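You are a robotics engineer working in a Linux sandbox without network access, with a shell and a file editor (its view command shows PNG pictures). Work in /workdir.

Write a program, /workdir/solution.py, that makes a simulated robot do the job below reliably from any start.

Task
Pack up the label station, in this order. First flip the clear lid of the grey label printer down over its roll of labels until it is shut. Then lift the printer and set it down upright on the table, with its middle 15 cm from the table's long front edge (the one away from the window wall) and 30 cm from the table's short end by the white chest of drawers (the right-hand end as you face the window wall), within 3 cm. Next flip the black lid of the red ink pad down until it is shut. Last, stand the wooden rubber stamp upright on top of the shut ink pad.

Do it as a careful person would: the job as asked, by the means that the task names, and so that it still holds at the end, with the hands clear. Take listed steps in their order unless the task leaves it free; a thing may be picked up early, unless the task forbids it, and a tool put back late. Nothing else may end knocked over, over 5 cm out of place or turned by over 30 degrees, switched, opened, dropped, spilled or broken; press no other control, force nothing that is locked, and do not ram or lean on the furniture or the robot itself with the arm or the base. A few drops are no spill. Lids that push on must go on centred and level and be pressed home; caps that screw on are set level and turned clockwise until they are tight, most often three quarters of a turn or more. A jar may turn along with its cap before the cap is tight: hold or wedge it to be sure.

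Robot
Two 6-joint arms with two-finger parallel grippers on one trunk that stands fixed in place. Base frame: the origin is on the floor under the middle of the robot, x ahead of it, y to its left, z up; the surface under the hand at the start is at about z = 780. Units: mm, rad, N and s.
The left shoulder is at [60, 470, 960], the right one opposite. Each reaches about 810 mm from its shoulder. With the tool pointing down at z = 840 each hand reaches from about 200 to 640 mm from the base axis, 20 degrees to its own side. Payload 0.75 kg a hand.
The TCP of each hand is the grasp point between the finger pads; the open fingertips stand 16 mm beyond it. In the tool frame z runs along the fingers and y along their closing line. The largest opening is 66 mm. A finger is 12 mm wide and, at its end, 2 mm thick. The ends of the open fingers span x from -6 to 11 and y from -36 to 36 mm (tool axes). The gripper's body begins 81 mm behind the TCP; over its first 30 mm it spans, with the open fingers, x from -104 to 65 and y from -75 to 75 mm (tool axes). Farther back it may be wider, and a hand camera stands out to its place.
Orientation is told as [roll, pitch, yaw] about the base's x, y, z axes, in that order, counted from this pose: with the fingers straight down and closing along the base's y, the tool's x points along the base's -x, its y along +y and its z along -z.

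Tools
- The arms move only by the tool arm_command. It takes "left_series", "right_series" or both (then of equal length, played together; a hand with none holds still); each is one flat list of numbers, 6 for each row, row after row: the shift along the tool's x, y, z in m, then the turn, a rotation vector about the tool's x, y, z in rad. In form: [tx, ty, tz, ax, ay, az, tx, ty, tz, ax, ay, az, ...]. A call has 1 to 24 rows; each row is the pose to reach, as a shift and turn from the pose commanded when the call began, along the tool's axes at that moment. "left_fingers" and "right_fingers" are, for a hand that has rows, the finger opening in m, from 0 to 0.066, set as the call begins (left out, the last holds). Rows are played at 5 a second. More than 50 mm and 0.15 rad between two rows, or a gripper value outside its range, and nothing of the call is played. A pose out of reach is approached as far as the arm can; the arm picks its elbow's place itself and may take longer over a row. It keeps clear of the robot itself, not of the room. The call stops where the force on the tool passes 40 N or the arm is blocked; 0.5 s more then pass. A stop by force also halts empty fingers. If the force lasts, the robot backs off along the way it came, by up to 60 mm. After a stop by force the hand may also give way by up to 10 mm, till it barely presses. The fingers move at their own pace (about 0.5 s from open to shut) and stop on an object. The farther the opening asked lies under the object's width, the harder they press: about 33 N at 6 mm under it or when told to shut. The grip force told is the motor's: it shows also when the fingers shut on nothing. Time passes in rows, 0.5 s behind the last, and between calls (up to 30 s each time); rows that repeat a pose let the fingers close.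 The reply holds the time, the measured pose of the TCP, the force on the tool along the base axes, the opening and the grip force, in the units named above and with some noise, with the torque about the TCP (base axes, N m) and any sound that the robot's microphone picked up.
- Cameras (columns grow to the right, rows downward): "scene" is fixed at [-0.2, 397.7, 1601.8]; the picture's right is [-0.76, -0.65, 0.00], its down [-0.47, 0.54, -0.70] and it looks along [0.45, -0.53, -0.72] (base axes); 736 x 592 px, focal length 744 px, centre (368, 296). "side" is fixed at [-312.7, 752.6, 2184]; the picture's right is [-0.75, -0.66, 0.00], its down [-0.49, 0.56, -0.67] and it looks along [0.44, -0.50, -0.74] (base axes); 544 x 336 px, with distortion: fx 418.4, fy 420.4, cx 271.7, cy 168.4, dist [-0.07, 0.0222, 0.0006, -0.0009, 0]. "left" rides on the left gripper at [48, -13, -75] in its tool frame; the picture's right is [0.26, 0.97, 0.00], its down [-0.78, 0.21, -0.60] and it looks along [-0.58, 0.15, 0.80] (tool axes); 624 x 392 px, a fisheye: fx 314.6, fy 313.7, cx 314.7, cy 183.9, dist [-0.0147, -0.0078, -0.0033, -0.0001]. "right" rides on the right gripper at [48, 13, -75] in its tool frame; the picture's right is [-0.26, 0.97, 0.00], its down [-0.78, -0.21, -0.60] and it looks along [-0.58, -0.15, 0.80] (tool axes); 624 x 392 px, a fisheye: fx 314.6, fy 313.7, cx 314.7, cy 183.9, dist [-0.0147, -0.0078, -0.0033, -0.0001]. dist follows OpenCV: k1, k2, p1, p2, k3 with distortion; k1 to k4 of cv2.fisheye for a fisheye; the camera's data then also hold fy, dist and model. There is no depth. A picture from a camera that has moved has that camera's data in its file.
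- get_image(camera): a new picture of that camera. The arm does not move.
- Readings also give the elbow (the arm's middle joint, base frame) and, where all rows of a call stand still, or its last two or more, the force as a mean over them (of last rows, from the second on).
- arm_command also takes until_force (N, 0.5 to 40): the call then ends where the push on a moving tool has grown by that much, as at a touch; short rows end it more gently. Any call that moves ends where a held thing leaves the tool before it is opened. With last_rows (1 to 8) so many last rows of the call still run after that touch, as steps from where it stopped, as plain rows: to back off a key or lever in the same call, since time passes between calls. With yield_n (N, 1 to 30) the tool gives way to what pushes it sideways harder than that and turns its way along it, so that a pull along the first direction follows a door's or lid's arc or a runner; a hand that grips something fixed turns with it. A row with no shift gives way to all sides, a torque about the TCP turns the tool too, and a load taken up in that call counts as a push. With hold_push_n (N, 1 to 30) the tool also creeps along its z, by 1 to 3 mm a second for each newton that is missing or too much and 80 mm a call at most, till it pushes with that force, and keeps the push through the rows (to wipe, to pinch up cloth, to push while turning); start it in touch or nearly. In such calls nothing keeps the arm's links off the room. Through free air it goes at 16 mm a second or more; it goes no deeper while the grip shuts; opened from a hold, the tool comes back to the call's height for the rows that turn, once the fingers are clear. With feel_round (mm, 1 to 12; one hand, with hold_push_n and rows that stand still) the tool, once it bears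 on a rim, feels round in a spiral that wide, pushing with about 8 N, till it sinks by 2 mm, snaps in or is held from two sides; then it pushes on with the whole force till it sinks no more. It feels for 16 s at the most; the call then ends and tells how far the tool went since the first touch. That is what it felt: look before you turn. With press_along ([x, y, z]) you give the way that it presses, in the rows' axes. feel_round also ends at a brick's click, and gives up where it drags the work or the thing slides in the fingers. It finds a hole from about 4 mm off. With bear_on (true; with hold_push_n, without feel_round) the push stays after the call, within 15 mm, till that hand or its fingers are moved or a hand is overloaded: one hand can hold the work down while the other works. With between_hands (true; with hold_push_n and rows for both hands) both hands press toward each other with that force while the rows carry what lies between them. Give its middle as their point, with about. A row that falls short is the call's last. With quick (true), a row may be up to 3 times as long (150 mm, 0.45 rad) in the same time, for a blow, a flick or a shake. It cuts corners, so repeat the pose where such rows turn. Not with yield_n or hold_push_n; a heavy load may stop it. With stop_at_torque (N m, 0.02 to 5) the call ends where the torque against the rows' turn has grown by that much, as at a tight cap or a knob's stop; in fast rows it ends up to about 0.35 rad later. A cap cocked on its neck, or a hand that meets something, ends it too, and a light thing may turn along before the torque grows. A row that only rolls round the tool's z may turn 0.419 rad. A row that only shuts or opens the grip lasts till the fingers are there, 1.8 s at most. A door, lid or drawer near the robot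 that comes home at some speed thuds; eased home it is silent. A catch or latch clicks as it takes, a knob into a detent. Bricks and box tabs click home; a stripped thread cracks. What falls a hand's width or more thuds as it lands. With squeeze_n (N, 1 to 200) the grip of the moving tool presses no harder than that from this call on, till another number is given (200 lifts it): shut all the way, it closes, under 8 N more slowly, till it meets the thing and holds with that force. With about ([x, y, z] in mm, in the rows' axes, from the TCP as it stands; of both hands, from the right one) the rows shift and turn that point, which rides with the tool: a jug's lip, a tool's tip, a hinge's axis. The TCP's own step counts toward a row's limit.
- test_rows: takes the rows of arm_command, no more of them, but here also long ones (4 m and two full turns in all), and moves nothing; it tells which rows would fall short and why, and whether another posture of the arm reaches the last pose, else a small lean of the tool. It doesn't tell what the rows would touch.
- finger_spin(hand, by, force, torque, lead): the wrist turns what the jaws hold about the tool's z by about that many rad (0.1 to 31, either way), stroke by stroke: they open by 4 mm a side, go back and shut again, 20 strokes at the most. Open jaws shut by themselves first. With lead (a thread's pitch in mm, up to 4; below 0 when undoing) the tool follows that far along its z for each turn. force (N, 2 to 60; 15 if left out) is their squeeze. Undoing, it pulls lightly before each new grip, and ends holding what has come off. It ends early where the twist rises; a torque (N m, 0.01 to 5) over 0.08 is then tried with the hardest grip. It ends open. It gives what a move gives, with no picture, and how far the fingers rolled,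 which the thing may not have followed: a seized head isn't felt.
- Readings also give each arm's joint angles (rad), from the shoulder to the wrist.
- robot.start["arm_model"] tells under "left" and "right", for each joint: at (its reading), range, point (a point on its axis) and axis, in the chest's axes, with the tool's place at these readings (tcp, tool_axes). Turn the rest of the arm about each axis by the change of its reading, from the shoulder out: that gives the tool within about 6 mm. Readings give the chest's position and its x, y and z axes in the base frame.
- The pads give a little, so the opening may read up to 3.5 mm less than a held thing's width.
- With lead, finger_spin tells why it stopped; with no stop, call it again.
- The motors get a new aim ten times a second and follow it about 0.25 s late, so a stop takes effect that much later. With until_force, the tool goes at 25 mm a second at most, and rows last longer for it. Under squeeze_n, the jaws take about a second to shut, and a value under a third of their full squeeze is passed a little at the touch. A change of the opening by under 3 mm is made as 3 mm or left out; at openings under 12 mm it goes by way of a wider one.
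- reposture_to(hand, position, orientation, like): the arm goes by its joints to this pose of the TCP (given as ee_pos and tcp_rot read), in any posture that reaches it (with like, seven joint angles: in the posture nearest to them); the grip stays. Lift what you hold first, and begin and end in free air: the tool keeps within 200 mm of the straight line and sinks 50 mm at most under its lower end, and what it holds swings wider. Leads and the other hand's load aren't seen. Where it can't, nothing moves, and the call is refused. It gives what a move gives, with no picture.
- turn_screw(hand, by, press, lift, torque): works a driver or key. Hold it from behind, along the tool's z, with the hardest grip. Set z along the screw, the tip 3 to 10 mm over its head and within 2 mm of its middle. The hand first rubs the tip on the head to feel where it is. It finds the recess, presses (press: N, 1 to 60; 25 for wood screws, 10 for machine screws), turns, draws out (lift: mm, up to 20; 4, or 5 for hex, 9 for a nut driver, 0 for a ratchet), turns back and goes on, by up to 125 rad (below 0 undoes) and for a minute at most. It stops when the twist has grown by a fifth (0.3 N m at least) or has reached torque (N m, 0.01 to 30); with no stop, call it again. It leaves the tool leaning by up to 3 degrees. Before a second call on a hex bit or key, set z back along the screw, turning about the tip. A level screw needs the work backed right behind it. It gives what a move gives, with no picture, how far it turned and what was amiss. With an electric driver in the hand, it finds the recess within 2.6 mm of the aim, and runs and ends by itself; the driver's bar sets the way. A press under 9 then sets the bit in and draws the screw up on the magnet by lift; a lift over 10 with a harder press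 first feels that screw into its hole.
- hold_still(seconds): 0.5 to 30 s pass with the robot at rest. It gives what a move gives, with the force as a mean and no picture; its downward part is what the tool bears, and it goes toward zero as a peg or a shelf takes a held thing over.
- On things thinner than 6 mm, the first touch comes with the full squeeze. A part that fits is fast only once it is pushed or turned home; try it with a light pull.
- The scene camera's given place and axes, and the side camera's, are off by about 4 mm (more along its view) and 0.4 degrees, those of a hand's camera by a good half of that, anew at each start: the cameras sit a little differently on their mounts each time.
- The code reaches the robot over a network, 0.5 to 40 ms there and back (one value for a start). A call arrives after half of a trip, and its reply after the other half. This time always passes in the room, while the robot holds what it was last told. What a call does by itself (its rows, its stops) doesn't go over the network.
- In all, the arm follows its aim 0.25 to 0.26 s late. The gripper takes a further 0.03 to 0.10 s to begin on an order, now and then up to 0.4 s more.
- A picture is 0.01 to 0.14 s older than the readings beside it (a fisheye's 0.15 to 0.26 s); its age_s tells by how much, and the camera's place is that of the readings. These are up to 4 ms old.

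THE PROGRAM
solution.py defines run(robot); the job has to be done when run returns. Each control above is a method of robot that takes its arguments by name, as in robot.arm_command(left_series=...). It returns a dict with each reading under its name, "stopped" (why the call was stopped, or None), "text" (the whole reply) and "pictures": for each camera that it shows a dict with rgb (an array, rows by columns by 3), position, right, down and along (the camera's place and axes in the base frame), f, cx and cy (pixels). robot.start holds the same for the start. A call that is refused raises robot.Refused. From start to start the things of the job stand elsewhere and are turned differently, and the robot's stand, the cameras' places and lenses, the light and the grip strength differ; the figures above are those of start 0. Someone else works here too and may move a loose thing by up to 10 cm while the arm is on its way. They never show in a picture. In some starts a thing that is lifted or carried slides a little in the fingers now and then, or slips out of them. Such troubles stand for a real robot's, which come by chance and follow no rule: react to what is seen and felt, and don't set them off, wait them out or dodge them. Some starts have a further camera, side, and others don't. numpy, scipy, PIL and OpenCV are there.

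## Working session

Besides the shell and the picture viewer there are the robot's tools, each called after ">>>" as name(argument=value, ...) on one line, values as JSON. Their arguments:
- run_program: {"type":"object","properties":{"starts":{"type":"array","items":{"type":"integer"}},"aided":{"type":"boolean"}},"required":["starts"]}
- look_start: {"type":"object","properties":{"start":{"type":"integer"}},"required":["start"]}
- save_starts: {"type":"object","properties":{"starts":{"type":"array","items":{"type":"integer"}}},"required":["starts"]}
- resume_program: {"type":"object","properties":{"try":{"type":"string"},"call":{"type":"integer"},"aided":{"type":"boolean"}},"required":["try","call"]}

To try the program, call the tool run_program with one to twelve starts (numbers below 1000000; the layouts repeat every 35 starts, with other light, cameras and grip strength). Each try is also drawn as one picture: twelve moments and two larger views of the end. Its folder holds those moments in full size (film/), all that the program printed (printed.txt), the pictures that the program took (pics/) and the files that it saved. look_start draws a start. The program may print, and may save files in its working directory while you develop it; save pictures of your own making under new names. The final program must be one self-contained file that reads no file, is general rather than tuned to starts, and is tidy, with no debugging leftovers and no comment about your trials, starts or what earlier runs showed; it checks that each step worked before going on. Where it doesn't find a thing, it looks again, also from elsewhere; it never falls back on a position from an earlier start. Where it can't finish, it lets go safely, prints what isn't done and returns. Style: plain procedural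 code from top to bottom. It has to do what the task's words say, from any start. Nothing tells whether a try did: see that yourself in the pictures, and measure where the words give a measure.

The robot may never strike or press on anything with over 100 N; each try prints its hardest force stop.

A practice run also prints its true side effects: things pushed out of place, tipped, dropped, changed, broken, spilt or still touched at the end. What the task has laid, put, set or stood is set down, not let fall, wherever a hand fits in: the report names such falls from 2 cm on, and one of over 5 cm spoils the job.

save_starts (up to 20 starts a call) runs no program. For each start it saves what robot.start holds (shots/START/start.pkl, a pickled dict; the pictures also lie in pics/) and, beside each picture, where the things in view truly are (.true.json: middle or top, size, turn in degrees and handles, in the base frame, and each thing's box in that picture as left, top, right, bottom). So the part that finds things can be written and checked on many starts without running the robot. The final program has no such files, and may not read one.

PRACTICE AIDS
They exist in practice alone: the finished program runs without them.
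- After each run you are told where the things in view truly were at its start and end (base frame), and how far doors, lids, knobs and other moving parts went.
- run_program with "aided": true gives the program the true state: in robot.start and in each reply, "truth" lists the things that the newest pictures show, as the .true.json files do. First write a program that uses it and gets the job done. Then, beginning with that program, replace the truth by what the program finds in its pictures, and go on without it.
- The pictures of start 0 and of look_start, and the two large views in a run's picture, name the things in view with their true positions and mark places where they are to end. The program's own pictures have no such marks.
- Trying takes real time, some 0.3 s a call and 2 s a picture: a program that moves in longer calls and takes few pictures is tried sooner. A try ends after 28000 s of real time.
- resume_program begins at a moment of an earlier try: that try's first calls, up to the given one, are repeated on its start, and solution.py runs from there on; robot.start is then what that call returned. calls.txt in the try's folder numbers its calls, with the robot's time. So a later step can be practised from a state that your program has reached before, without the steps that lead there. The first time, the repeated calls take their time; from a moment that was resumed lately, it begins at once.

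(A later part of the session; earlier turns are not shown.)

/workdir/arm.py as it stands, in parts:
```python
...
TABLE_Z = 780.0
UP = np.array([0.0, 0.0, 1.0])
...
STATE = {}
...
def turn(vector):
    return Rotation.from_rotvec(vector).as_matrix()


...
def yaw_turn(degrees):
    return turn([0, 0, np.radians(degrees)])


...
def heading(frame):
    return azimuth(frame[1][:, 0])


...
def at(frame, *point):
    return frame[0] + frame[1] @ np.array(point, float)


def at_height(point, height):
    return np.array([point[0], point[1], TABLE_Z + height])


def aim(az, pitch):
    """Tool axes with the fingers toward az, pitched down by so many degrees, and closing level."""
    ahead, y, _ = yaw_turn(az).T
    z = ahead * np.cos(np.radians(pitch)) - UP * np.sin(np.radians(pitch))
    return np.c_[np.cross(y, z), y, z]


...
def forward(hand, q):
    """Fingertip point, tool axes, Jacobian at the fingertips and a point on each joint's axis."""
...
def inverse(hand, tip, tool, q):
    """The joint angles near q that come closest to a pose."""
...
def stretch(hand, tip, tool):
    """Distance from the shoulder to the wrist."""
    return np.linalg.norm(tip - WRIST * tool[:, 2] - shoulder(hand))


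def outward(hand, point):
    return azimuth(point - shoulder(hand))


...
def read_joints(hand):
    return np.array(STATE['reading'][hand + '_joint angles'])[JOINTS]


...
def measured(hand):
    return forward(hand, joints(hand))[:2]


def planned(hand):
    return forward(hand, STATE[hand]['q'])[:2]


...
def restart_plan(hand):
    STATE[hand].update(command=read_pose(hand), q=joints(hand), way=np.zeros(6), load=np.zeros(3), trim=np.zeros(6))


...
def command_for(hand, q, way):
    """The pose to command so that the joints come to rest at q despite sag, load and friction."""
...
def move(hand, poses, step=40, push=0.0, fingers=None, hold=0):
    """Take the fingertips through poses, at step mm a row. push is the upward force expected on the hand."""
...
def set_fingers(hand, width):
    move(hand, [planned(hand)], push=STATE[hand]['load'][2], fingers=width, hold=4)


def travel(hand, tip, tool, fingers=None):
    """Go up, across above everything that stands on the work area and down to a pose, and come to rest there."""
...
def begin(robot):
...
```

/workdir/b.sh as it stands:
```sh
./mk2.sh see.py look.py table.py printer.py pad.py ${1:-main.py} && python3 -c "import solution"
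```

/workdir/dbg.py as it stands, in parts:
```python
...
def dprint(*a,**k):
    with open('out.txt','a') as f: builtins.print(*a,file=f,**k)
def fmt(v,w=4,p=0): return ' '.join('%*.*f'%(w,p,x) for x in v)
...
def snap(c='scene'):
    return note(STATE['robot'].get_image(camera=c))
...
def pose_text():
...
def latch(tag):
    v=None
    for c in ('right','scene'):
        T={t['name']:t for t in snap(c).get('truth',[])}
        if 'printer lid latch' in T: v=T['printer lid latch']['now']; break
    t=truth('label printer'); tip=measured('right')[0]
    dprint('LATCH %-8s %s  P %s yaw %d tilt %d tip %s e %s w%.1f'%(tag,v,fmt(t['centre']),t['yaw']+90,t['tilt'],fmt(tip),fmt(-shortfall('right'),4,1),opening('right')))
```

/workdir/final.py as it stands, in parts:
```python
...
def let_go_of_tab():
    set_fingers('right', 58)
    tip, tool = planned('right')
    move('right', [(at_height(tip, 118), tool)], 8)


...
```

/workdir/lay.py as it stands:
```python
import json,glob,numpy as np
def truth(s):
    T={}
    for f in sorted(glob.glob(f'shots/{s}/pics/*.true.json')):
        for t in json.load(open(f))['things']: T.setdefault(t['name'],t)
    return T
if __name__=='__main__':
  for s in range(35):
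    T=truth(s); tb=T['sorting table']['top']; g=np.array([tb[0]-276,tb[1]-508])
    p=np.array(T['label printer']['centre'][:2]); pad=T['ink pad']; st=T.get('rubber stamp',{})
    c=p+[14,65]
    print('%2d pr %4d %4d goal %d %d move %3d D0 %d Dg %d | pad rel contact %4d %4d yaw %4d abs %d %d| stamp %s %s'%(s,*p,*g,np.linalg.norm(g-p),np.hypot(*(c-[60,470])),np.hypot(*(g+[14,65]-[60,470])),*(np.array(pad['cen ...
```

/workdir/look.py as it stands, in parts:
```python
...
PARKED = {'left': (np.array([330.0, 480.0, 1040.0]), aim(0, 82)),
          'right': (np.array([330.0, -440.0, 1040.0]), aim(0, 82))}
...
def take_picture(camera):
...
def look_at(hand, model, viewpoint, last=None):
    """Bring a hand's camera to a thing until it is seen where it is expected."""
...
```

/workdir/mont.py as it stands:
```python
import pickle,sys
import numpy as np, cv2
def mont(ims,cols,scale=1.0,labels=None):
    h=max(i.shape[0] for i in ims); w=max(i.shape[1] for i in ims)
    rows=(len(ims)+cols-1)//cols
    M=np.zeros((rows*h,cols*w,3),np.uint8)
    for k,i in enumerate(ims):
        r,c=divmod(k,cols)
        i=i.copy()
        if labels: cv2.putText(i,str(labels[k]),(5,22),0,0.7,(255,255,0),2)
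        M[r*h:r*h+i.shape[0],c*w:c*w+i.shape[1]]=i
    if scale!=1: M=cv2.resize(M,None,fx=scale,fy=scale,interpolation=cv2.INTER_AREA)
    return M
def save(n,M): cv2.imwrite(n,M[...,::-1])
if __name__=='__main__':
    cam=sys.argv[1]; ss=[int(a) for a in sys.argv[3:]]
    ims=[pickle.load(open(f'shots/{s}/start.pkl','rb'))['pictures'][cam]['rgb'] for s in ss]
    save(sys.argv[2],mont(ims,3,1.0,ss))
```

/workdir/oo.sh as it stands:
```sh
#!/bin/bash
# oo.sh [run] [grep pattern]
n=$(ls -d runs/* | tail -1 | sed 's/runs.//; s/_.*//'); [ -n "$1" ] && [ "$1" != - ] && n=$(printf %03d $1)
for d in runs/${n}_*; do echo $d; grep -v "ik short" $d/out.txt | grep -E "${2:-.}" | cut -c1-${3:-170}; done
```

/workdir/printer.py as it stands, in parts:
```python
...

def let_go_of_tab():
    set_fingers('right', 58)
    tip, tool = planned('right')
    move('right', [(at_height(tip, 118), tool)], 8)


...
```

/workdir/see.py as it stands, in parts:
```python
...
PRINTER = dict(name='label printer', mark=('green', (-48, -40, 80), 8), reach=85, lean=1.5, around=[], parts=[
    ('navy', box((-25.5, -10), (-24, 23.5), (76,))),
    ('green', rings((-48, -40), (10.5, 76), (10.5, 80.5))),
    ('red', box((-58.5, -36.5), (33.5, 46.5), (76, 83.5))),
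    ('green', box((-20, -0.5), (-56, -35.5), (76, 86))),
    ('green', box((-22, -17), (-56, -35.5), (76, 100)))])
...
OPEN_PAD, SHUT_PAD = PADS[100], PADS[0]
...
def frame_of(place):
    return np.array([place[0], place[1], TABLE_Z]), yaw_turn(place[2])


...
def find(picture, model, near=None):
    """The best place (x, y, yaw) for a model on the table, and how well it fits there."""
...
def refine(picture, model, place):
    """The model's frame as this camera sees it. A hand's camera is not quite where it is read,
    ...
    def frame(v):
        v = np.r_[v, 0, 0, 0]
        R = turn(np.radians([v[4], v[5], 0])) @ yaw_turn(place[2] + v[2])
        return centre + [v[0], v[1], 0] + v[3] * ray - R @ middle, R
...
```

>>> resume_program(try="069_start5001", call=65, aided=true)

```text
start 5001: the program ran to its end; ended at 123 s after 24 calls; force stops 0; side effects: printer lid is still touched; picture: runs/070_start5001/film.png
truly, at the start (base frame, mm): printer lid middle [459.0, -46.0, 890.0], turned to 105.0 degrees (shut 0.0, open 105.0); label printer middle [311.0, -46.0, 820.0], turned -90.0 degrees; sorting table top [656.0, 307.0, 780.0], turned -90.0 degrees; ink pad lid middle [350.0, 58.0, 822.0], turned to 100.3 degrees (shut 0.0, open 178.0); rubber stamp middle [332.0, 274.0, 819.0], turned 99.0 degrees; ink pad middle [358.0, 106.0, 787.0], turned 171.0 degrees; printer lid latch middle [298.0, -91.0, 864.0], slid to -0.0 (shut 0.0, open 6.0); print key middle [263.0, -86.0, 858.0], slid to -0.0 (shut 0.0, open 3.0); printer power switch middle [262.0, -6.0, 859.0], turned to -12.0 degrees (shut -12.0, open 12.0); label roll middle [355.0, -46.0, 828.0], turned 0.0 degrees; parcel scale tare button middle [605.0, -51.0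, 809.0], slid to -0.0 (shut 0.0, open 2.0); mailing bag middle [615.0, 291.0, 793.0], turned -164.0 degrees
truly, at the end (base frame, mm): printer lid middle [458.0, -202.0, 868.0], turned to 0.3 degrees (shut 0.0, open 105.0); label printer middle [404.0, -203.0, 820.0], turned -89.0 degrees; sorting table top [656.0, 307.0, 780.0], turned -90.0 degrees; ink pad lid middle [350.0, 58.0, 822.0], turned to 100.3 degrees (shut 0.0, open 178.0); rubber stamp middle [332.0, 274.0, 819.0], turned 99.0 degrees; ink pad middle [358.0, 106.0, 787.0], turned 171.0 degrees; printer lid latch middle [392.0, -248.0, 864.0], slid to -0.0 (shut 0.0, open 6.0); print key middle [357.0, -244.0, 858.0], slid to -0.0 (shut 0.0, open 3.0); printer power switch middle [354.0, -164.0, 859.0], turned to -12.0 degrees (shut -12.0, open 12.0); label roll middle [461.0, -199.0, 828.0], turned -178.0 degrees; delivery card middle [580.0, -210.0, 780.0], turned -90.0 degrees; parcel scale middle [720.0, 30.0, 794.0], turned -90.0 degrees; mailing bag middle [647.0, 525.0, 795.0], turned -70.0 degrees; mailing bag middle [615.0, 291.0, 793.0], turned -164.0 degrees
truly, parts that move: printer lid turns from 0 (shut) to 105 (open) degrees: 105 at the start, -0 to 105 on the way, 0.3 at the end; ink pad lid turns from 0 (shut) to 178 (open) degrees: 100.3 at the start, 100.3 to 100.3 on the way, 100.3 at the end; printer lid latch slides from 0 (shut) to 6 (open) mm: -0 at the start, -0 to 0.8 on the way, -0 at the end; print key slides from 0 (shut) to 3 (open) mm: -0 at the start, -0 to -0 on the way, -0 at the end; printer power switch turns from -12 (shut) to 12 (open) degrees: -12 at the start, -12 to -12 on the way, -12 at the end; parcel scale tare button slides from 0 (shut) to 2 (open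) mm: -0 at the start, -0 to -0 on the way, -0 at the end
```

```bash
cd /workdir && ./oo.sh - . 150 | sed 's/ e .* w/ w/' | paste - - ; grep -v mount runs/069_start5011/out.txt | cut -c1-165 | tail -32
```

```text
runs/070_start5001	LATCH start    -0.0  P  386 -204  820 yaw 0 tilt 0 tip  385 -198  866 w49.1
      F   -4   -1   13	LATCH open58   0.1  P  386 -204  820 yaw 0 tilt 0 tip  385 -194  867 w57.3
      F   -2    2   11	LATCH up5      0.1  P  386 -204  820 yaw 0 tilt 0 tip  385 -195  867 w57.3
      F   -2    1    4	LATCH up10     0.1  P  384 -207  820 yaw 2 tilt 0 tip  384 -198  866 w57.8
      F   -3   -2   -5	LATCH up15     -0.0  P  384 -207  820 yaw 2 tilt 0 tip  382 -199  866 w57.8
      F   -4   -3   -6	LATCH up25     -0.0  P  384 -207  820 yaw 2 tilt 0 tip  382 -201  870 w58.2
      F   -2   -0   -8	LATCH up35     -0.0  P  384 -207  820 yaw 2 tilt 0 tip  382 -202  879 w58.2
      F   -1    1   -8	LATCH dn       -0.0  P  384 -207  820 yaw 2 tilt 0 tip  385 -198  868 w58.2
      F    2    4    9	LATCH x+10     -0.0  P  385 -207  820 yaw 2 tilt 0 tip  387 -198  868 w58.2
      F  -22  -14    9	LATCH x+20     -0.0  P  391 -204  820 yaw 1 tilt 0 tip  394 -195  868 w58.2
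      F  -23  -12   10	LATCH x+30     -0.0  P  400 -202  820 yaw 1 tilt 0 tip  403 -193  869 w58.2
      F  -27  -10   12	LATCH up       -0.0  P  404 -203  820 yaw 1 tilt 0 tip  408 -200  878 w58.2
      F   -5   -1   -9	
shut   t 47 tip   -2    1   85 d538 e -1  -0   0 F-10 -11  -1 lag  3  -6 -11 w49.7 g22 
hop r 554 way   23 -129    0 of   33 -184    0 roll 21
leg    t 56 tip   19  -89  128 d550 e -1   2   4 F 11  13 -10 lag  0  42 -13 w49.7 g22 
leg    t 62 tip   17 -124   86 d467 e -3   3   3 F 14  15   1 lag 11  20 -10 w49.7 g22 
  t 67 right printer q0.76 at  463 -192  781 yaw    1 lean 0.4 zero -0.8  0.0  0.0  2.1  0.5  4.9
    ->  462 -193 1
down   t 73 tip   -2    1   91 d470 e -0  -0  -0 F  2   2   5 lag -2  -5 -11 w57.7 g0 
shut   t 78 tip   -2    1   87 d469 e -0   0   2 F  1   2   8 lag  1  -8 -12 w49.3 g22 
hop r 488 way   13  -60    0 of   13  -60    0 roll 9
leg    t 85 tip   10  -36  134 d496 e -0   2   4 F 10   9  -8 lag  1  38  -9 w49.3 g22 
leg    t 92 tip    7  -56   85 d445 e -3   3   2 F 12  13   0 lag 10  21  -7 w49.3 g22 
  t 96 right printer q0.73 at  472 -250  780 yaw    2 lean 0.1 zero -0.8  0.0  0.0  2.1  0.6  4.9
    ->  472 -250 2
placed   -3    3    0
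  t100 scene pad     q0.86 at  509   76  780 yaw  148 lean 0.0 lid 100
  t104 left  pad     q0.75 at  497   78  778 yaw  147 lean 0.7 lid 100 zero  0.0  0.0  0.0  0.0  0.0  0.0
    ->  501   81 148
down   t110 tip  455    8  844 d537 e -1  -0   2 F  3  -2   4 lag -0 -11  -8 w0.0 g15 
pushed t116 tip  510   97  817 d512 e -2  -1   1 F 13 -10  -4 lag  3  31  -9 w0.0 g15 
  t119 left  pad     q0.95 at  576   92  780 yaw  137 lean 1.4 lid 178 zero -0.1 -0.1 -0.1 -0.5 -0.1  0.7
    ->  577   95 137
  t122 left  pad     q0.65 at  576   96  780 yaw  138 lean 1.4 lid 178 zero -0.2 -0.1 -0.1 -1.0  0.2  0.7
    ->  578   95 138
down   t127 tip  520   30  844 d533 e  0  -1   2 F -3   5   2 lag -2  -8  -8 w0.0 g17 
pushed t133 tip  590  107  816 d538 e -1  -2   0 F-20  11   1 lag  2  -6   7 w0.0 g17 
  t136 left  pad     q0.64 at  578   95  780 yaw  138 lean 1.0 lid 178 zero -0.2 -0.1 -0.0 -1.0 -0.3  0.7
    ->  578   93 138
down   t142 tip  520   29  844 d533 e  0   0   2 F -4   5   2 lag -1 -12  -4 w0.0 g17 
pushed t149 tip  589  106  817 d538 e -2  -2   1 F-20  12   2 lag  5 -10   9 w0.0 g17 
  t152 left  pad     q0.62 at  578   93  780 yaw  138 lean 0.6 lid 178 zero -0.1 -0.1 -0.0 -0.9 -0.4  0.9
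    ->  578   92 138
END ["shut the ink pad's lid", 'stand the stamp on the ink pad']
```

```bash
cd /workdir && ls runs/070_start5001/pics | grep right.png | tr '\n' ' '; cat > t22.py <<'E'
import sys,glob,cv2,numpy as np
from mont import *
from PIL import Image
fs=sorted(glob.glob('runs/%s/pics/*_right.png'%sys.argv[1]))
ims=[]
for k in map(int,sys.argv[2:]):
    im=np.array(Image.open(fs[k]).convert('RGB'))[60:220,110:290]; im=(255*(im/255.)**0.5).astype(np.uint8)
    ims.append(cv2.resize(im,None,fx=2.6,fy=2.6,interpolation=cv2.INTER_CUBIC))
save('v/a.png',mont(ims,3))
E
python3 t22.py 070_start5001 -12 -11 -9 -6 -2 -1
```

```text
085_right.png 087_right.png 089_right.png 092_right.png 094_right.png 096_right.png 098_right.png 100_right.png 103_right.png 105_right.png 107_right.png 109_right.png 
```

View /workdir/v/a.png

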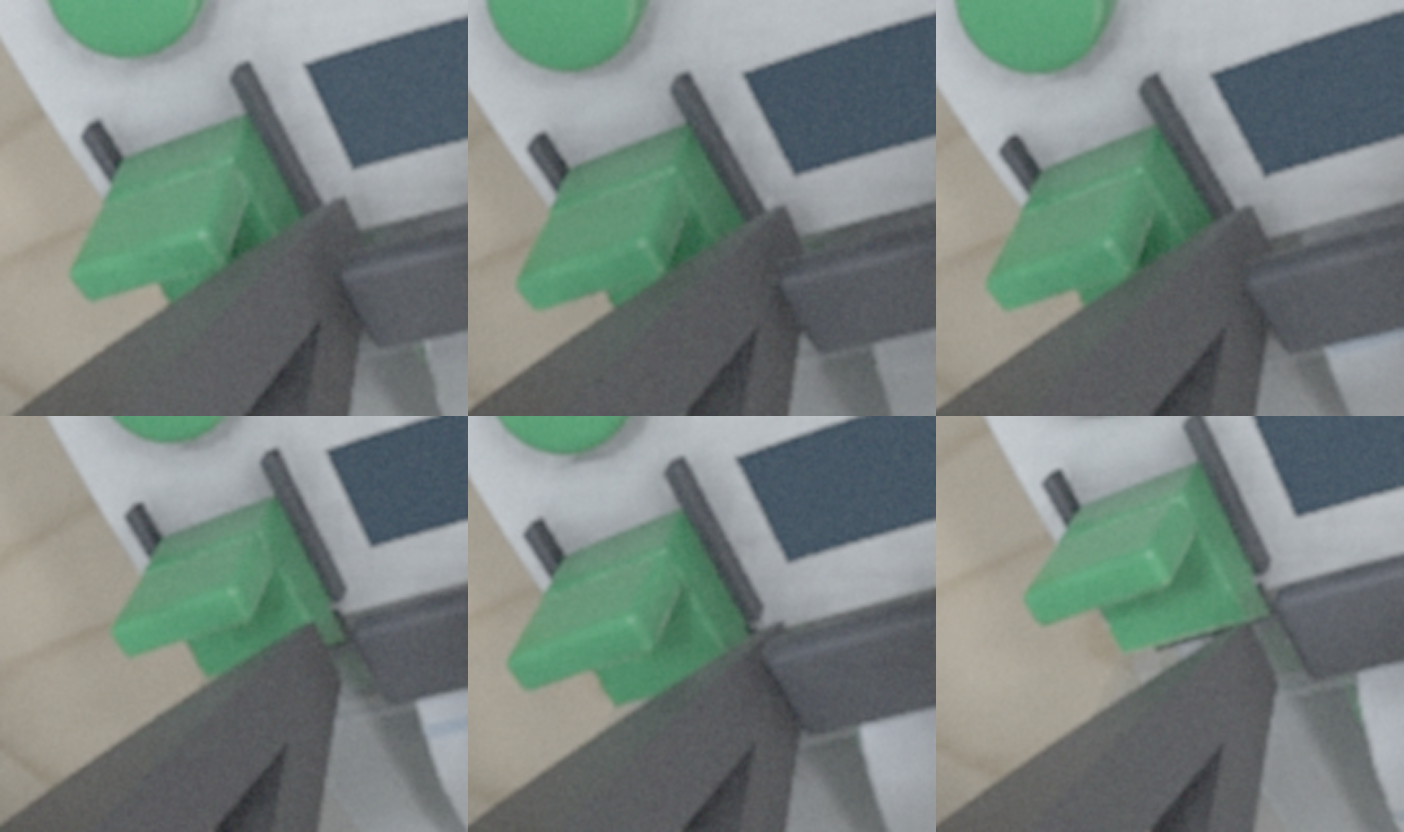

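```bash
cd /workdir && cat > m_rel.py <<'E'
def run(robot):
    robot.start['pictures']={'scene':0}
    begin(robot)
    latch('start'); dprint(fmt(STATE['reading']['right_ft_force']), pose_text())
    tip=measured('right')[0]
    for az,d,h,pitch in ((-90,150,150,-5),(-50,130,150,0),(-130,130,150,0)):
        p=at_height(tip-d*yaw_turn(az)[:,0],h)
        T=aim(az,35)
        dprint(stretch('left',p,T))
        travel('left',p,T,fingers=66); snap('left')
E
./b.sh m_rel.py
```

```text
(no output)
```

>>> resume_program(try="069_start5001", call=67, aided=true)

```text
start 5001: the program ran to its end; ended at 149 s after 14 calls; force stops 0; side effects: printer lid is still touched; printer latch is still touched; picture: runs/071_start5001/film.png
truly, at the start (base frame, mm): printer lid middle [459.0, -46.0, 890.0], turned to 105.0 degrees (shut 0.0, open 105.0); label printer middle [311.0, -46.0, 820.0], turned -90.0 degrees; sorting table top [656.0, 307.0, 780.0], turned -90.0 degrees; ink pad lid middle [350.0, 58.0, 822.0], turned to 100.3 degrees (shut 0.0, open 178.0); rubber stamp middle [332.0, 274.0, 819.0], turned 99.0 degrees; ink pad middle [358.0, 106.0, 787.0], turned 171.0 degrees; printer lid latch middle [298.0, -91.0, 864.0], slid to -0.0 (shut 0.0, open 6.0); print key middle [263.0, -86.0, 858.0], slid to -0.0 (shut 0.0, open 3.0); printer power switch middle [262.0, -6.0, 859.0], turned to -12.0 degrees (shut -12.0, open 12.0); label roll middle [355.0, -46.0, 828.0], turned 0.0 degrees; parcel scale tare button middle [605.0, -51.0, 809.0], slid to -0.0 (shut 0.0, open 2.0); mailing bag middle [615.0, 291.0, 793.0], turned -164.0 degrees
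truly, at the end (base frame, mm): printer lid middle [437.0, -205.0, 879.0], turned to 0.3 degrees (shut 0.0, open 105.0); label printer middle [377.0, -216.0, 838.0], turned -85.0 degrees; sorting table top [656.0, 307.0, 780.0], turned -90.0 degrees; ink pad lid middle [350.0, 58.0, 822.0], turned to 100.3 degrees (shut 0.0, open 178.0); rubber stamp middle [332.0, 274.0, 819.0], turned 99.0 degrees; ink pad middle [358.0, 106.0, 787.0], turned 171.0 degrees; printer lid latch middle [372.0, -255.0, 890.0], slid to 1.0 (shut 0.0, open 6.0); printer power switch middle [330.0, -174.0, 879.0], turned to -12.0 degrees (shut -12.0, open 12.0); print key middle [337.0, -253.0, 888.0], slid to -0.0 (shut 0.0, open 3.0); label roll middle [438.0, -207.0, 839.0], turned -161.0 degrees; delivery card middle [580.0, -210.0, 780.0], turned -90.0 degrees; parcel scale middle [720.0, 30.0, 794.0], turned -90.0 degrees; mailing bag middle [615.0, 291.0, 793.0], turned -164.0 degrees
truly, parts that move: printer lid turns from 0 (shut) to 105 (open) degrees: 105 at the start, 0.1 to 105 on the way, 0.3 at the end; ink pad lid turns from 0 (shut) to 178 (open) degrees: 100.3 at the start, 100.3 to 100.3 on the way, 100.3 at the end; printer lid latch slides from 0 (shut) to 6 (open) mm: -0 at the start, -0 to 1 on the way, 1 at the end; print key slides from 0 (shut) to 3 (open) mm: -0 at the start, -0 to -0 on the way, -0 at the end; printer power switch turns from -12 (shut) to 12 (open) degrees: -12 at the start, -12 to -12 on the way, -12 at the end; parcel scale tare button slides from 0 (shut) to 2 (open) mm: -0 at the start, -0 to -0 on the way, -0 at the end
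```

```bash
cd /workdir && ./oo.sh - . 150; ls runs/071*/pics/*.png; python3 - <<'E'
import glob,cv2,numpy as np
from mont import *
from PIL import Image
fs=sorted(glob.glob('runs/071*/pics/*_left.png'))[-3:]+sorted(glob.glob('runs/071*/pics/*_right.png'))[-1:]
save('v/a.png',mont([(255*(np.array(Image.open(f).convert('RGB'))/255.)**0.6).astype(np.uint8) for f in fs],2))
E
```

```text
runs/071_start5001
LATCH start    0.3  P  378 -216  831 yaw 5 tilt 7 tip  382 -202  880 e -0.0 -0.0 -0.0 w58.2
   1    2  -21  P  378 -216  831 yaw 5 tilt 7 FL,FR,RL,RR   9  22  -2  11
481.06451288003905
463.4736392438857
685.0225010907593
  >> ['left hand out of reach, approached as far as the arm can: row 10 (row 10: the arm is stretched; short by 12.0 ']
runs/071_start5001/pics/087_right.png
runs/071_start5001/pics/088_scene.png
runs/071_start5001/pics/090_left.png
runs/071_start5001/pics/093_left.png
runs/071_start5001/pics/104_left.png
```

View /workdir/v/a.png

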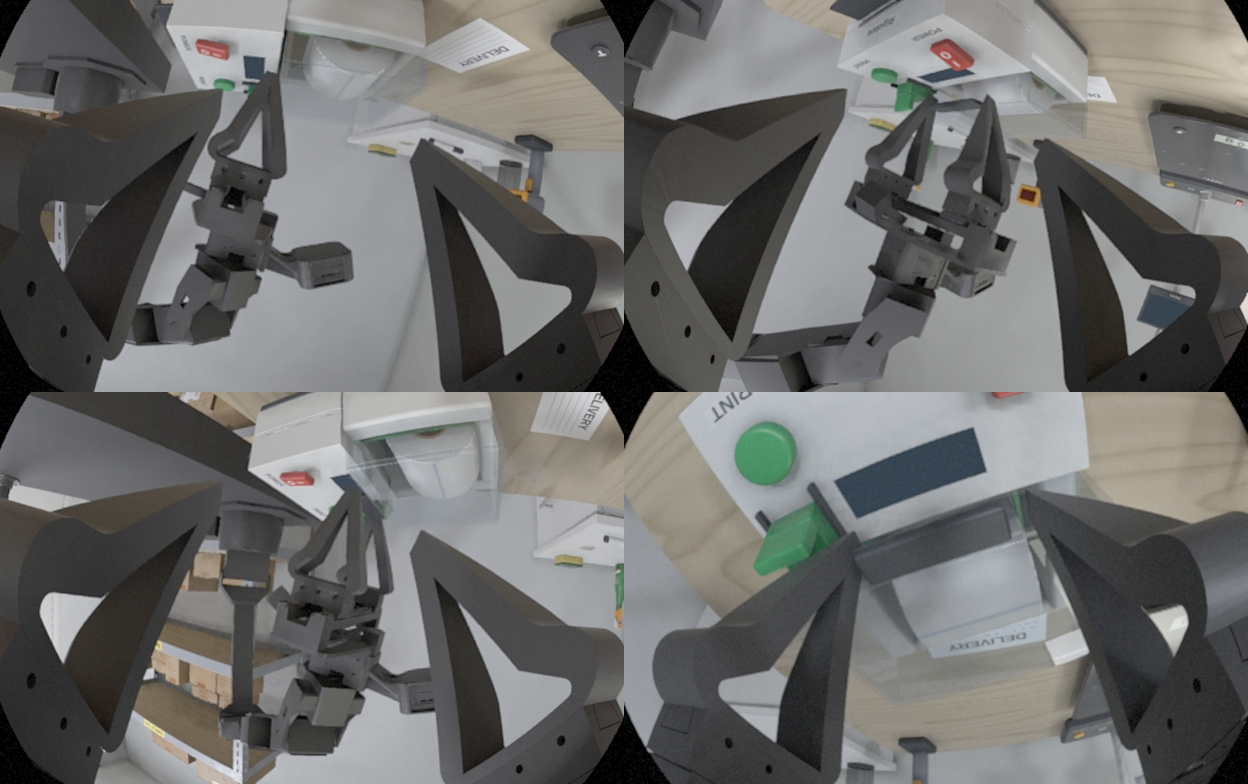

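```bash
cd /workdir && cat > m_rel.py <<'E'
def restore():
    a=STATE['right']; a['zero']=np.radians([-0.3,-0.2,-0.2,3.6,1.0,1.7]); restart_plan('right')
    a['command']=forward('right',read_joints('right')-np.array([0,-25,-5,0,0,0])/1000)[:2]
    tip,tool=measured('right'); a['q']=inverse('right',tip+[3,2,-3],tool,a['q']); a['way']=np.array([0,1,1,0,0,0.])
    for w1 in (-1,1):
      for w2 in (-1,1):
        dprint(w1,w2,fmt(command_for('right',a['q'],np.array([0,w1,w2,0,0,0.]))[0]-a['command'][0]))
def run(robot):
    robot.start['pictures']={'scene':0}
    begin(robot); restore()
    let_go_of_tab()
    latch('end'); dprint(pose_text())
E
./b.sh m_rel.py
```

```text
(no output)
```

>>> resume_program(try="069_start5001", call=65, aided=true)

```text
start 5001: the program ran to its end; ended at 109 s after 4 calls; force stops 0; side effects: printer lid is still touched; printer latch is still touched; picture: runs/072_start5001/film.png
truly, at the start (base frame, mm): printer lid middle [459.0, -46.0, 890.0], turned to 105.0 degrees (shut 0.0, open 105.0); label printer middle [311.0, -46.0, 820.0], turned -90.0 degrees; sorting table top [656.0, 307.0, 780.0], turned -90.0 degrees; ink pad lid middle [350.0, 58.0, 822.0], turned to 100.3 degrees (shut 0.0, open 178.0); rubber stamp middle [332.0, 274.0, 819.0], turned 99.0 degrees; ink pad middle [358.0, 106.0, 787.0], turned 171.0 degrees; printer lid latch middle [298.0, -91.0, 864.0], slid to -0.0 (shut 0.0, open 6.0); print key middle [263.0, -86.0, 858.0], slid to -0.0 (shut 0.0, open 3.0); printer power switch middle [262.0, -6.0, 859.0], turned to -12.0 degrees (shut -12.0, open 12.0); label roll middle [355.0, -46.0, 828.0], turned 0.0 degrees; parcel scale tare button middle [605.0, -51.0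, 809.0], slid to -0.0 (shut 0.0, open 2.0); mailing bag middle [615.0, 291.0, 793.0], turned -164.0 degrees
truly, at the end (base frame, mm): printer lid middle [440.0, -202.0, 885.0], turned to 0.3 degrees (shut 0.0, open 105.0); label printer middle [383.0, -210.0, 840.0], turned -85.0 degrees; sorting table top [656.0, 307.0, 780.0], turned -90.0 degrees; ink pad lid middle [350.0, 58.0, 822.0], turned to 100.3 degrees (shut 0.0, open 178.0); rubber stamp middle [332.0, 274.0, 819.0], turned 99.0 degrees; ink pad middle [358.0, 106.0, 787.0], turned 171.0 degrees; printer lid latch middle [376.0, -252.0, 889.0], slid to 0.6 (shut 0.0, open 6.0); printer power switch middle [333.0, -171.0, 879.0], turned to -12.0 degrees (shut -12.0, open 12.0); print key middle [340.0, -250.0, 884.0], slid to -0.0 (shut 0.0, open 3.0); label roll middle [444.0, -202.0, 845.0], turned -163.0 degrees; delivery card middle [580.0, -210.0, 780.0], turned -90.0 degrees; parcel scale tare button middle [605.0, -51.0, 809.0], slid to -0.0 (shut 0.0, open 2.0); mailing bag middle [647.0, 525.0, 795.0], turned -70.0 degrees; parcel scale middle [720.0, 30.0, 794.0], turned -90.0 degrees; mailing bag middle [615.0, 291.0, 793.0], turned -164.0 degrees
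truly, parts that move: printer lid turns from 0 (shut) to 105 (open) degrees: 105 at the start, 0.1 to 105 on the way, 0.3 at the end; ink pad lid turns from 0 (shut) to 178 (open) degrees: 100.3 at the start, 100.3 to 100.3 on the way, 100.3 at the end; printer lid latch slides from 0 (shut) to 6 (open) mm: -0 at the start, -0 to 0.6 on the way, 0.6 at the end; print key slides from 0 (shut) to 3 (open) mm: -0 at the start, -0 to -0 on the way, -0 at the end; printer power switch turns from -12 (shut) to 12 (open) degrees: -12 at the start, -12 to -12 on the way, -12 at the end; parcel scale tare button slides from 0 (shut) to 2 (open) mm: -0 at the start, -0 to -0 on the way, -0 at the end
```

```bash
cd /workdir && ./oo.sh - . 150
```

```text
runs/072_start5001
-1 -1   11   11   27
-1 1    8    7   23
1 -1   10    9   14
1 1    6    5   10
LATCH end      0.6  P  383 -210  840 yaw 5 tilt 5 tip  379 -193  890 e -1.9  0.3 -7.8 w58.2
 P  383 -210  840 yaw 5 tilt 6 FL,FR,RL,RR  19  29   9  20
```

```bash
cd /workdir && python3 - <<'E'
s=open('m_rel.py').read()
s=s[:s.index('def run')]+'''def run(robot):
    robot.start['pictures']={'scene':0}
    begin(robot); restore()
    tip, tool = planned('right')
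    STATE['right']['command']=command_for('right',STATE['right']['q'],STATE['right']['way'])
    set_fingers('right', 58); latch('open')
    T=tool@turn([np.radians(10),0,0])
    move('right', [(tip+4*UP, T)], 1); latch('roll')
    move('right', [(at_height(tip, 118), T)], 8)
    latch('end'); dprint(pose_text())
'''
open('m_rel.py','w').write(s)
E
./b.sh m_rel.py
```

```text
(no output)
```

>>> resume_program(try="069_start5001", call=65, aided=true)

```text
start 5001: the program ran to its end; ended at 111 s after 7 calls; force stops 0; side effects: none; picture: runs/073_start5001/film.png
truly, at the start (base frame, mm): printer lid middle [459.0, -46.0, 890.0], turned to 105.0 degrees (shut 0.0, open 105.0); label printer middle [311.0, -46.0, 820.0], turned -90.0 degrees; sorting table top [656.0, 307.0, 780.0], turned -90.0 degrees; ink pad lid middle [350.0, 58.0, 822.0], turned to 100.3 degrees (shut 0.0, open 178.0); rubber stamp middle [332.0, 274.0, 819.0], turned 99.0 degrees; ink pad middle [358.0, 106.0, 787.0], turned 171.0 degrees; printer lid latch middle [298.0, -91.0, 864.0], slid to -0.0 (shut 0.0, open 6.0); print key middle [263.0, -86.0, 858.0], slid to -0.0 (shut 0.0, open 3.0); printer power switch middle [262.0, -6.0, 859.0], turned to -12.0 degrees (shut -12.0, open 12.0); label roll middle [355.0, -46.0, 828.0], turned 0.0 degrees; parcel scale tare button middle [605.0, -51.0, 809.0], slid to -0.0 (shut 0.0, open 2.0); mailing bag middle [615.0, 291.0, 793.0], turned -164.0 degrees
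truly, at the end (base frame, mm): printer lid middle [441.0, -204.0, 868.0], turned to -0.0 degrees (shut 0.0, open 105.0); label printer middle [386.0, -204.0, 820.0], turned -90.0 degrees; sorting table top [656.0, 307.0, 780.0], turned -90.0 degrees; ink pad lid middle [350.0, 58.0, 822.0], turned to 100.3 degrees (shut 0.0, open 178.0); rubber stamp middle [332.0, 274.0, 819.0], turned 99.0 degrees; ink pad middle [358.0, 106.0, 787.0], turned 171.0 degrees; printer lid latch middle [373.0, -249.0, 864.0], slid to -0.0 (shut 0.0, open 6.0); printer power switch middle [338.0, -164.0, 859.0], turned to -12.0 degrees (shut -12.0, open 12.0); print key middle [338.0, -244.0, 858.0], slid to -0.0 (shut 0.0, open 3.0); label roll middle [447.0, -201.0, 828.0], turned 180.0 degrees; delivery card middle [580.0, -210.0, 780.0], turned -90.0 degrees; parcel scale tare button middle [605.0, -51.0, 809.0], slid to -0.0 (shut 0.0, open 2.0); mailing bag middle [647.0, 525.0, 795.0], turned -70.0 degrees; parcel scale middle [720.0, 30.0, 794.0], turned -90.0 degrees; mailing bag middle [615.0, 291.0, 793.0], turned -164.0 degrees
truly, parts that move: printer lid turns from 0 (shut) to 105 (open) degrees: 105 at the start, -0 to 105 on the way, -0 at the end; ink pad lid turns from 0 (shut) to 178 (open) degrees: 100.3 at the start, 100.3 to 100.3 on the way, 100.3 at the end; printer lid latch slides from 0 (shut) to 6 (open) mm: -0 at the start, -0 to 0.1 on the way, -0 at the end; print key slides from 0 (shut) to 3 (open) mm: -0 at the start, -0 to -0 on the way, -0 at the end; printer power switch turns from -12 (shut) to 12 (open) degrees: -12 at the start, -12 to -12 on the way, -12 at the end; parcel scale tare button slides from 0 (shut) to 2 (open) mm: -0 at the start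, -0 to -0 on the way, -0 at the end
```

```bash
cd /workdir && ./oo.sh - 'LATCH| P ' 150
```

```text
runs/073_start5001
LATCH open     0.1  P  386 -204  820 yaw 0 tilt 0 tip  377 -191  867 e -3.4  2.2  3.7 w57.5
LATCH roll     -0.0  P  386 -204  820 yaw 0 tilt 0 tip  379 -195  866 e -1.2 -1.3 -1.3 w58.2
LATCH end      -0.0  P  386 -204  820 yaw 0 tilt 0 tip  378 -193  895 e -2.8  0.1 -2.6 w58.2
 P  386 -204  820 yaw 0 tilt 0 FL,FR,RL,RR   0   0   0   0
```

```bash
cd /workdir && python3 - <<'E'
def sub(f,a,b):
    s=open(f).read(); assert s.count(a)==1,(f,a,s.count(a)); open(f,'w').write(s.replace(a,b))
sub('printer.py','''def let_go_of_tab():
    set_fingers('right', 58)
    tip, tool = planned('right')
    move('right', [(at_height(tip, 118), tool)], 8)
''','''def printer_hangs(frame):
    picture = take_picture('right')
    place, fit = find(picture, PRINTER, frame) if picture else (None, 0)
    if fit > 0.15: dprint('  hang %.2f %.0f' % (fit, refine(picture, PRINTER, place)[0][0][2] - TABLE_Z))  # DEV
    return fit > 0.15 and refine(picture, PRINTER, place)[0][0][2] > TABLE_Z + 13


def let_go_of_tab(frame):
    """Open the fingers and draw them up, leaning away from the latch, against which one of them can jam."""
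    set_fingers('right', 58)
    tip, tool = planned('right')
    for lean in (10, 14, 18):
        leaning = tool @ turn([np.radians(lean), 0, 0])
        move('right', [(tip, tool), (tip + 2 * UP, tool @ turn([np.radians(lean / 2), 0, 0])), (tip + 4 * UP, leaning)], 4)
        move('right', [(at_height(tip, 125), leaning)], 8, hold=2)
        if not printer_hangs(frame):
            return
''')
sub('printer.py',"        let_go_of_tab()\n","        let_go_of_tab(frame)\n")
E
grep -E '^(5[5-9]|6[0-9]) ' runs/069_start5011/calls.txt | tr '\n' ';'
cat > m_p.py <<'E'
def show(tag,frame):
    T={t['name']:t for t in snap('scene').get('truth',[])+snap('left').get('truth',[])}
    p,l=T.get('ink pad'),T.get('ink pad lid')
    dprint(tag,STATE["reading"]["time"],'tip',fmt(frame[1].T@(measured('left')[0]-frame[0])),'pad',p and fmt(frame[1].T@(np.array(p['centre'])-frame[0])),p and (p['yaw'],p['tilt']),'lid',l and l['now'])
def run(robot):
    robot.start['pictures']={'scene':0}
    begin(robot)
    show('start',frame_of([501,81,148]))
E
./b.sh m_p.py
```

```text
55 94.9 s arm_command;56 96.4 s arm_command;57 96.5 s get_image;58 99.7 s arm_command;59 99.7 s get_image;60 103.5 s arm_command;61 103.6 s get_image;62 106.9 s arm_command;63 108.6 s arm_command;64 109.6 s arm_command;65 114.9 s arm_command;66 115.9 s arm_command;67 116.8 s arm_command;68 118.8 s arm_command;69 118.8 s get_image;
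```

>>> resume_program(try="069_start5011", call=64, aided=true)

```text
start 5011: the program ran to its end; ended at 110 s after 2 calls; force stops 0; side effects: none; picture: runs/074_start5011/film.png
truly, at the start (base frame, mm): printer lid middle [592.0, -71.0, 890.0], turned to 105.0 degrees (shut 0.0, open 105.0); label printer middle [444.0, -71.0, 820.0], turned -90.0 degrees; sorting table top [756.0, 257.0, 780.0], turned -90.0 degrees; ink pad lid middle [472.0, 38.0, 822.0], turned to 100.3 degrees (shut 0.0, open 178.0); rubber stamp middle [524.0, 258.0, 819.0], turned -112.0 degrees; ink pad middle [497.0, 79.0, 787.0], turned 149.0 degrees; print key middle [396.0, -111.0, 858.0], slid to -0.0 (shut 0.0, open 3.0); printer lid latch middle [431.0, -116.0, 864.0], slid to -0.0 (shut 0.0, open 6.0); printer power switch middle [395.0, -31.0, 859.0], turned to -12.0 degrees (shut -12.0, open 12.0); label roll middle [488.0, -71.0, 828.0], turned 0.0 degrees
truly, at the end (base frame, mm): printer lid middle [528.0, -250.0, 868.0], turned to -0.0 degrees (shut 0.0, open 105.0); label printer middle [473.0, -251.0, 820.0], turned -89.0 degrees; sorting table top [756.0, 257.0, 780.0], turned -90.0 degrees; ink pad lid middle [519.0, 43.0, 817.0], turned to 117.8 degrees (shut 0.0, open 178.0); rubber stamp middle [524.0, 258.0, 819.0], turned -112.0 degrees; ink pad middle [555.0, 89.0, 787.0], turned 142.0 degrees; printer power switch middle [424.0, -212.0, 859.0], turned to -12.0 degrees (shut -12.0, open 12.0); print key middle [426.0, -292.0, 858.0], slid to -0.0 (shut 0.0, open 3.0); label roll middle [534.0, -247.0, 828.0], turned -179.0 degrees; printer lid latch middle [461.0, -296.0, 864.0], slid to -0.0 (shut 0.0, open 6.0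); parcel scale tare button middle [705.0, -101.0, 809.0], slid to -0.0 (shut 0.0, open 2.0); mailing bag middle [715.0, 241.0, 793.0], turned -164.0 degrees; delivery card middle [680.0, -260.0, 780.0], turned -90.0 degrees; parcel scale middle [820.0, -20.0, 794.0], turned -90.0 degrees
truly, parts that move: printer lid turns from 0 (shut) to 105 (open) degrees: 105 at the start, -0 to 105 on the way, -0 at the end; ink pad lid turns from 0 (shut) to 178 (open) degrees: 100.3 at the start, 100.3 to 117.8 on the way, 117.8 at the end; print key slides from 0 (shut) to 3 (open) mm: -0 at the start, -0 to -0 on the way, -0 at the end; printer lid latch slides from 0 (shut) to 6 (open) mm: -0 at the start, -0 to 0.1 on the way, -0 at the end; printer power switch turns from -12 (shut) to 12 (open) degrees: -12 at the start, -12 to -12 on the way, -12 at the end; parcel scale tare button slides from 0 (shut) to 2 (open) mm: -0 at the start, -0 to -0 on the way, -0 at the end; clear key slides from 0 (shut) to 3 (open) mm: -0 at the start, -0 to -0 on the way, -0 at the end
```

```bash
cd /workdir && ./oo.sh - . 150
```

```text
runs/074_start5011
start 109.6 tip    2   89   62 pad  -40  -33    7 (142.0, 0) lid 116.3
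```

```bash
cd /workdir && python3 lay.py | sed -n '1p;3p;13p;25p'; cat > m_p.py <<'E'
def run(robot):
    robot.start['pictures']={'scene':0}
    begin(robot)
    travel('left',*PARKED['left'],fingers=66)
    f = look_at('left', OPEN_PAD, pad_view)
    dprint(f[0],heading(f))
    for target,az0 in (((0,112,5),-90),((54,100,5),180),((-54,100,5),0),((0,112,5),0),((0,112,5),180)):
        p=at(f,*target); az=heading(f)+az0
        rel=(az-outward('left',p)+180)%360-180
        if abs(rel)>100: continue
        T=aim(az,45)
        tip=p-T@np.array([-12,0,8]); tip[2]=max(tip[2],TABLE_Z+22)
        dprint(target,az0,rel,stretch('left',tip,T))
        travel('left',tip,T,fingers=66); snap('left')
        move('left',[(tip+100*UP,T)])
E
./b.sh m_p.py
```

```text
 0 pr  369 -136 goal 430 -250 move 129 D0 630 Dg 759 | pad rel contact    6  153 yaw -139 abs 389 82| stamp [492.0, 267.0] 118.0
 2 pr  411  -88 goal 380 -200 move 116 D0 613 Dg 691 | pad rel contact -102  210 yaw  -56 abs 323 187| stamp [272.0, 399.0] -124.0
12 pr  405 -125 goal 430 -251 move 128 D0 640 Dg 760 | pad rel contact  -30  252 yaw   63 abs 389 192| stamp [515.0, 308.0] -153.0
24 pr  474 -114 goal 430 -200 move  96 D0 672 Dg 716 | pad rel contact  -42  143 yaw  118 abs 446 94| stamp [455.0, 241.0] -106.0
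```

>>> resume_program(try="056_start2", call=9, aided=true)

```text
start 2: the program ran to its end; ended at 37 s after 10 calls; force stops 0; side effects: none; picture: runs/075_start2/film.png
truly, at the start (base frame, mm): printer lid middle [559.0, -88.0, 890.0], turned to 105.0 degrees (shut 0.0, open 105.0); label printer middle [411.0, -88.0, 820.0], turned -90.0 degrees; sorting table top [656.0, 308.0, 780.0], turned -90.0 degrees; ink pad lid middle [363.0, 214.0, 822.0], turned to 100.3 degrees (shut 0.0, open 178.0); rubber stamp middle [272.0, 399.0, 819.0], turned -124.0 degrees; ink pad middle [323.0, 187.0, 787.0], turned -56.0 degrees; printer power switch middle [362.0, -48.0, 859.0], turned to -12.0 degrees (shut -12.0, open 12.0)
truly, at the end (base frame, mm): printer lid middle [559.0, -88.0, 890.0], turned to 105.0 degrees (shut 0.0, open 105.0); label printer middle [411.0, -88.0, 820.0], turned -90.0 degrees; sorting table top [656.0, 308.0, 780.0], turned -90.0 degrees; ink pad lid middle [383.0, 227.0, 784.0], turned to 178.0 degrees (shut 0.0, open 178.0); rubber stamp middle [272.0, 399.0, 819.0], turned -124.0 degrees; ink pad middle [323.0, 187.0, 787.0], turned -56.0 degrees; mailing bag middle [615.0, 291.0, 793.0], turned -164.0 degrees; printer power switch middle [362.0, -48.0, 859.0], turned to -12.0 degrees (shut -12.0, open 12.0); label roll middle [455.0, -88.0, 828.0], turned 0.0 degrees; printer lid latch middle [398.0, -133.0, 864.0], slid to -0.0 (shut 0.0, open 6.0); print key middle [363.0, -128.0, 858.0], slid to -0.0 (shut 0.0, open 3.0); mailing bag middle [647.0, 525.0, 795.0], turned -70.0 degrees; parcel scale tare button middle [605.0, -51.0, 809.0], slid to -0.0 (shut 0.0, open 2.0); parcel scale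 middle [720.0, 30.0, 794.0], turned -90.0 degrees; delivery card middle [580.0, -210.0, 780.0], turned -90.0 degrees
truly, parts that move: printer lid turns from 0 (shut) to 105 (open) degrees: 105 at the start, 105 to 105 on the way, 105 at the end; ink pad lid turns from 0 (shut) to 178 (open) degrees: 100.3 at the start, 100.3 to 178 on the way, 178 at the end; printer power switch turns from -12 (shut) to 12 (open) degrees: -12 at the start, -12 to -12 on the way, -12 at the end; printer lid latch slides from 0 (shut) to 6 (open) mm: -0 at the start, -0 to -0 on the way, -0 at the end; print key slides from 0 (shut) to 3 (open) mm: -0 at the start, -0 to -0 on the way, -0 at the end; parcel scale tare button slides from 0 (shut) to 2 (open) mm: -0 at the start, -0 to -0 on the way, -0 at the end
```

```bash
cd /workdir && ./oo.sh - . 150; ls runs/075*/pics/*left.png; python3 - <<'E'
import glob,cv2,numpy as np
from mont import *
from PIL import Image
fs=sorted(glob.glob('runs/075*/pics/*_left.png'))[-4:]
save('v/a.png',mont([cv2.resize((255*(np.array(Image.open(f).convert('RGB'))[:220,130:500]/255.)**0.5).astype(np.uint8),None,fx=2,fy=2,interpolation=cv2.INTER_CUBIC) for f in fs],2))
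E
```

```text
runs/075_start2
  t 24 scene pad     q0.63 at  317  180  780 yaw  -56 lean 0.0 lid 100/178 | true  323  187 yaw -56 tilt 0
  mount left -0.2  1.8  0.1 0.50
  t 28 left  pad     q0.95 at  316  176  781 yaw  -53 lean 3.4 lid 178/178 | true  323  187 yaw -56 tilt 0 zero  0.0  0.0  0.0  0.0  0.0  0.0
    ->  318  187 -56
[317.7 187.  780. ] -56.106109907100944
(-54, 100, 5) 0 -25.684446843987644 222.09212245125883
(0, 112, 5) 0 -23.943294862898597 270.5147303951834
runs/075_start2/pics/018_left.png
runs/075_start2/pics/021_left.png
runs/075_start2/pics/024_left.png
```

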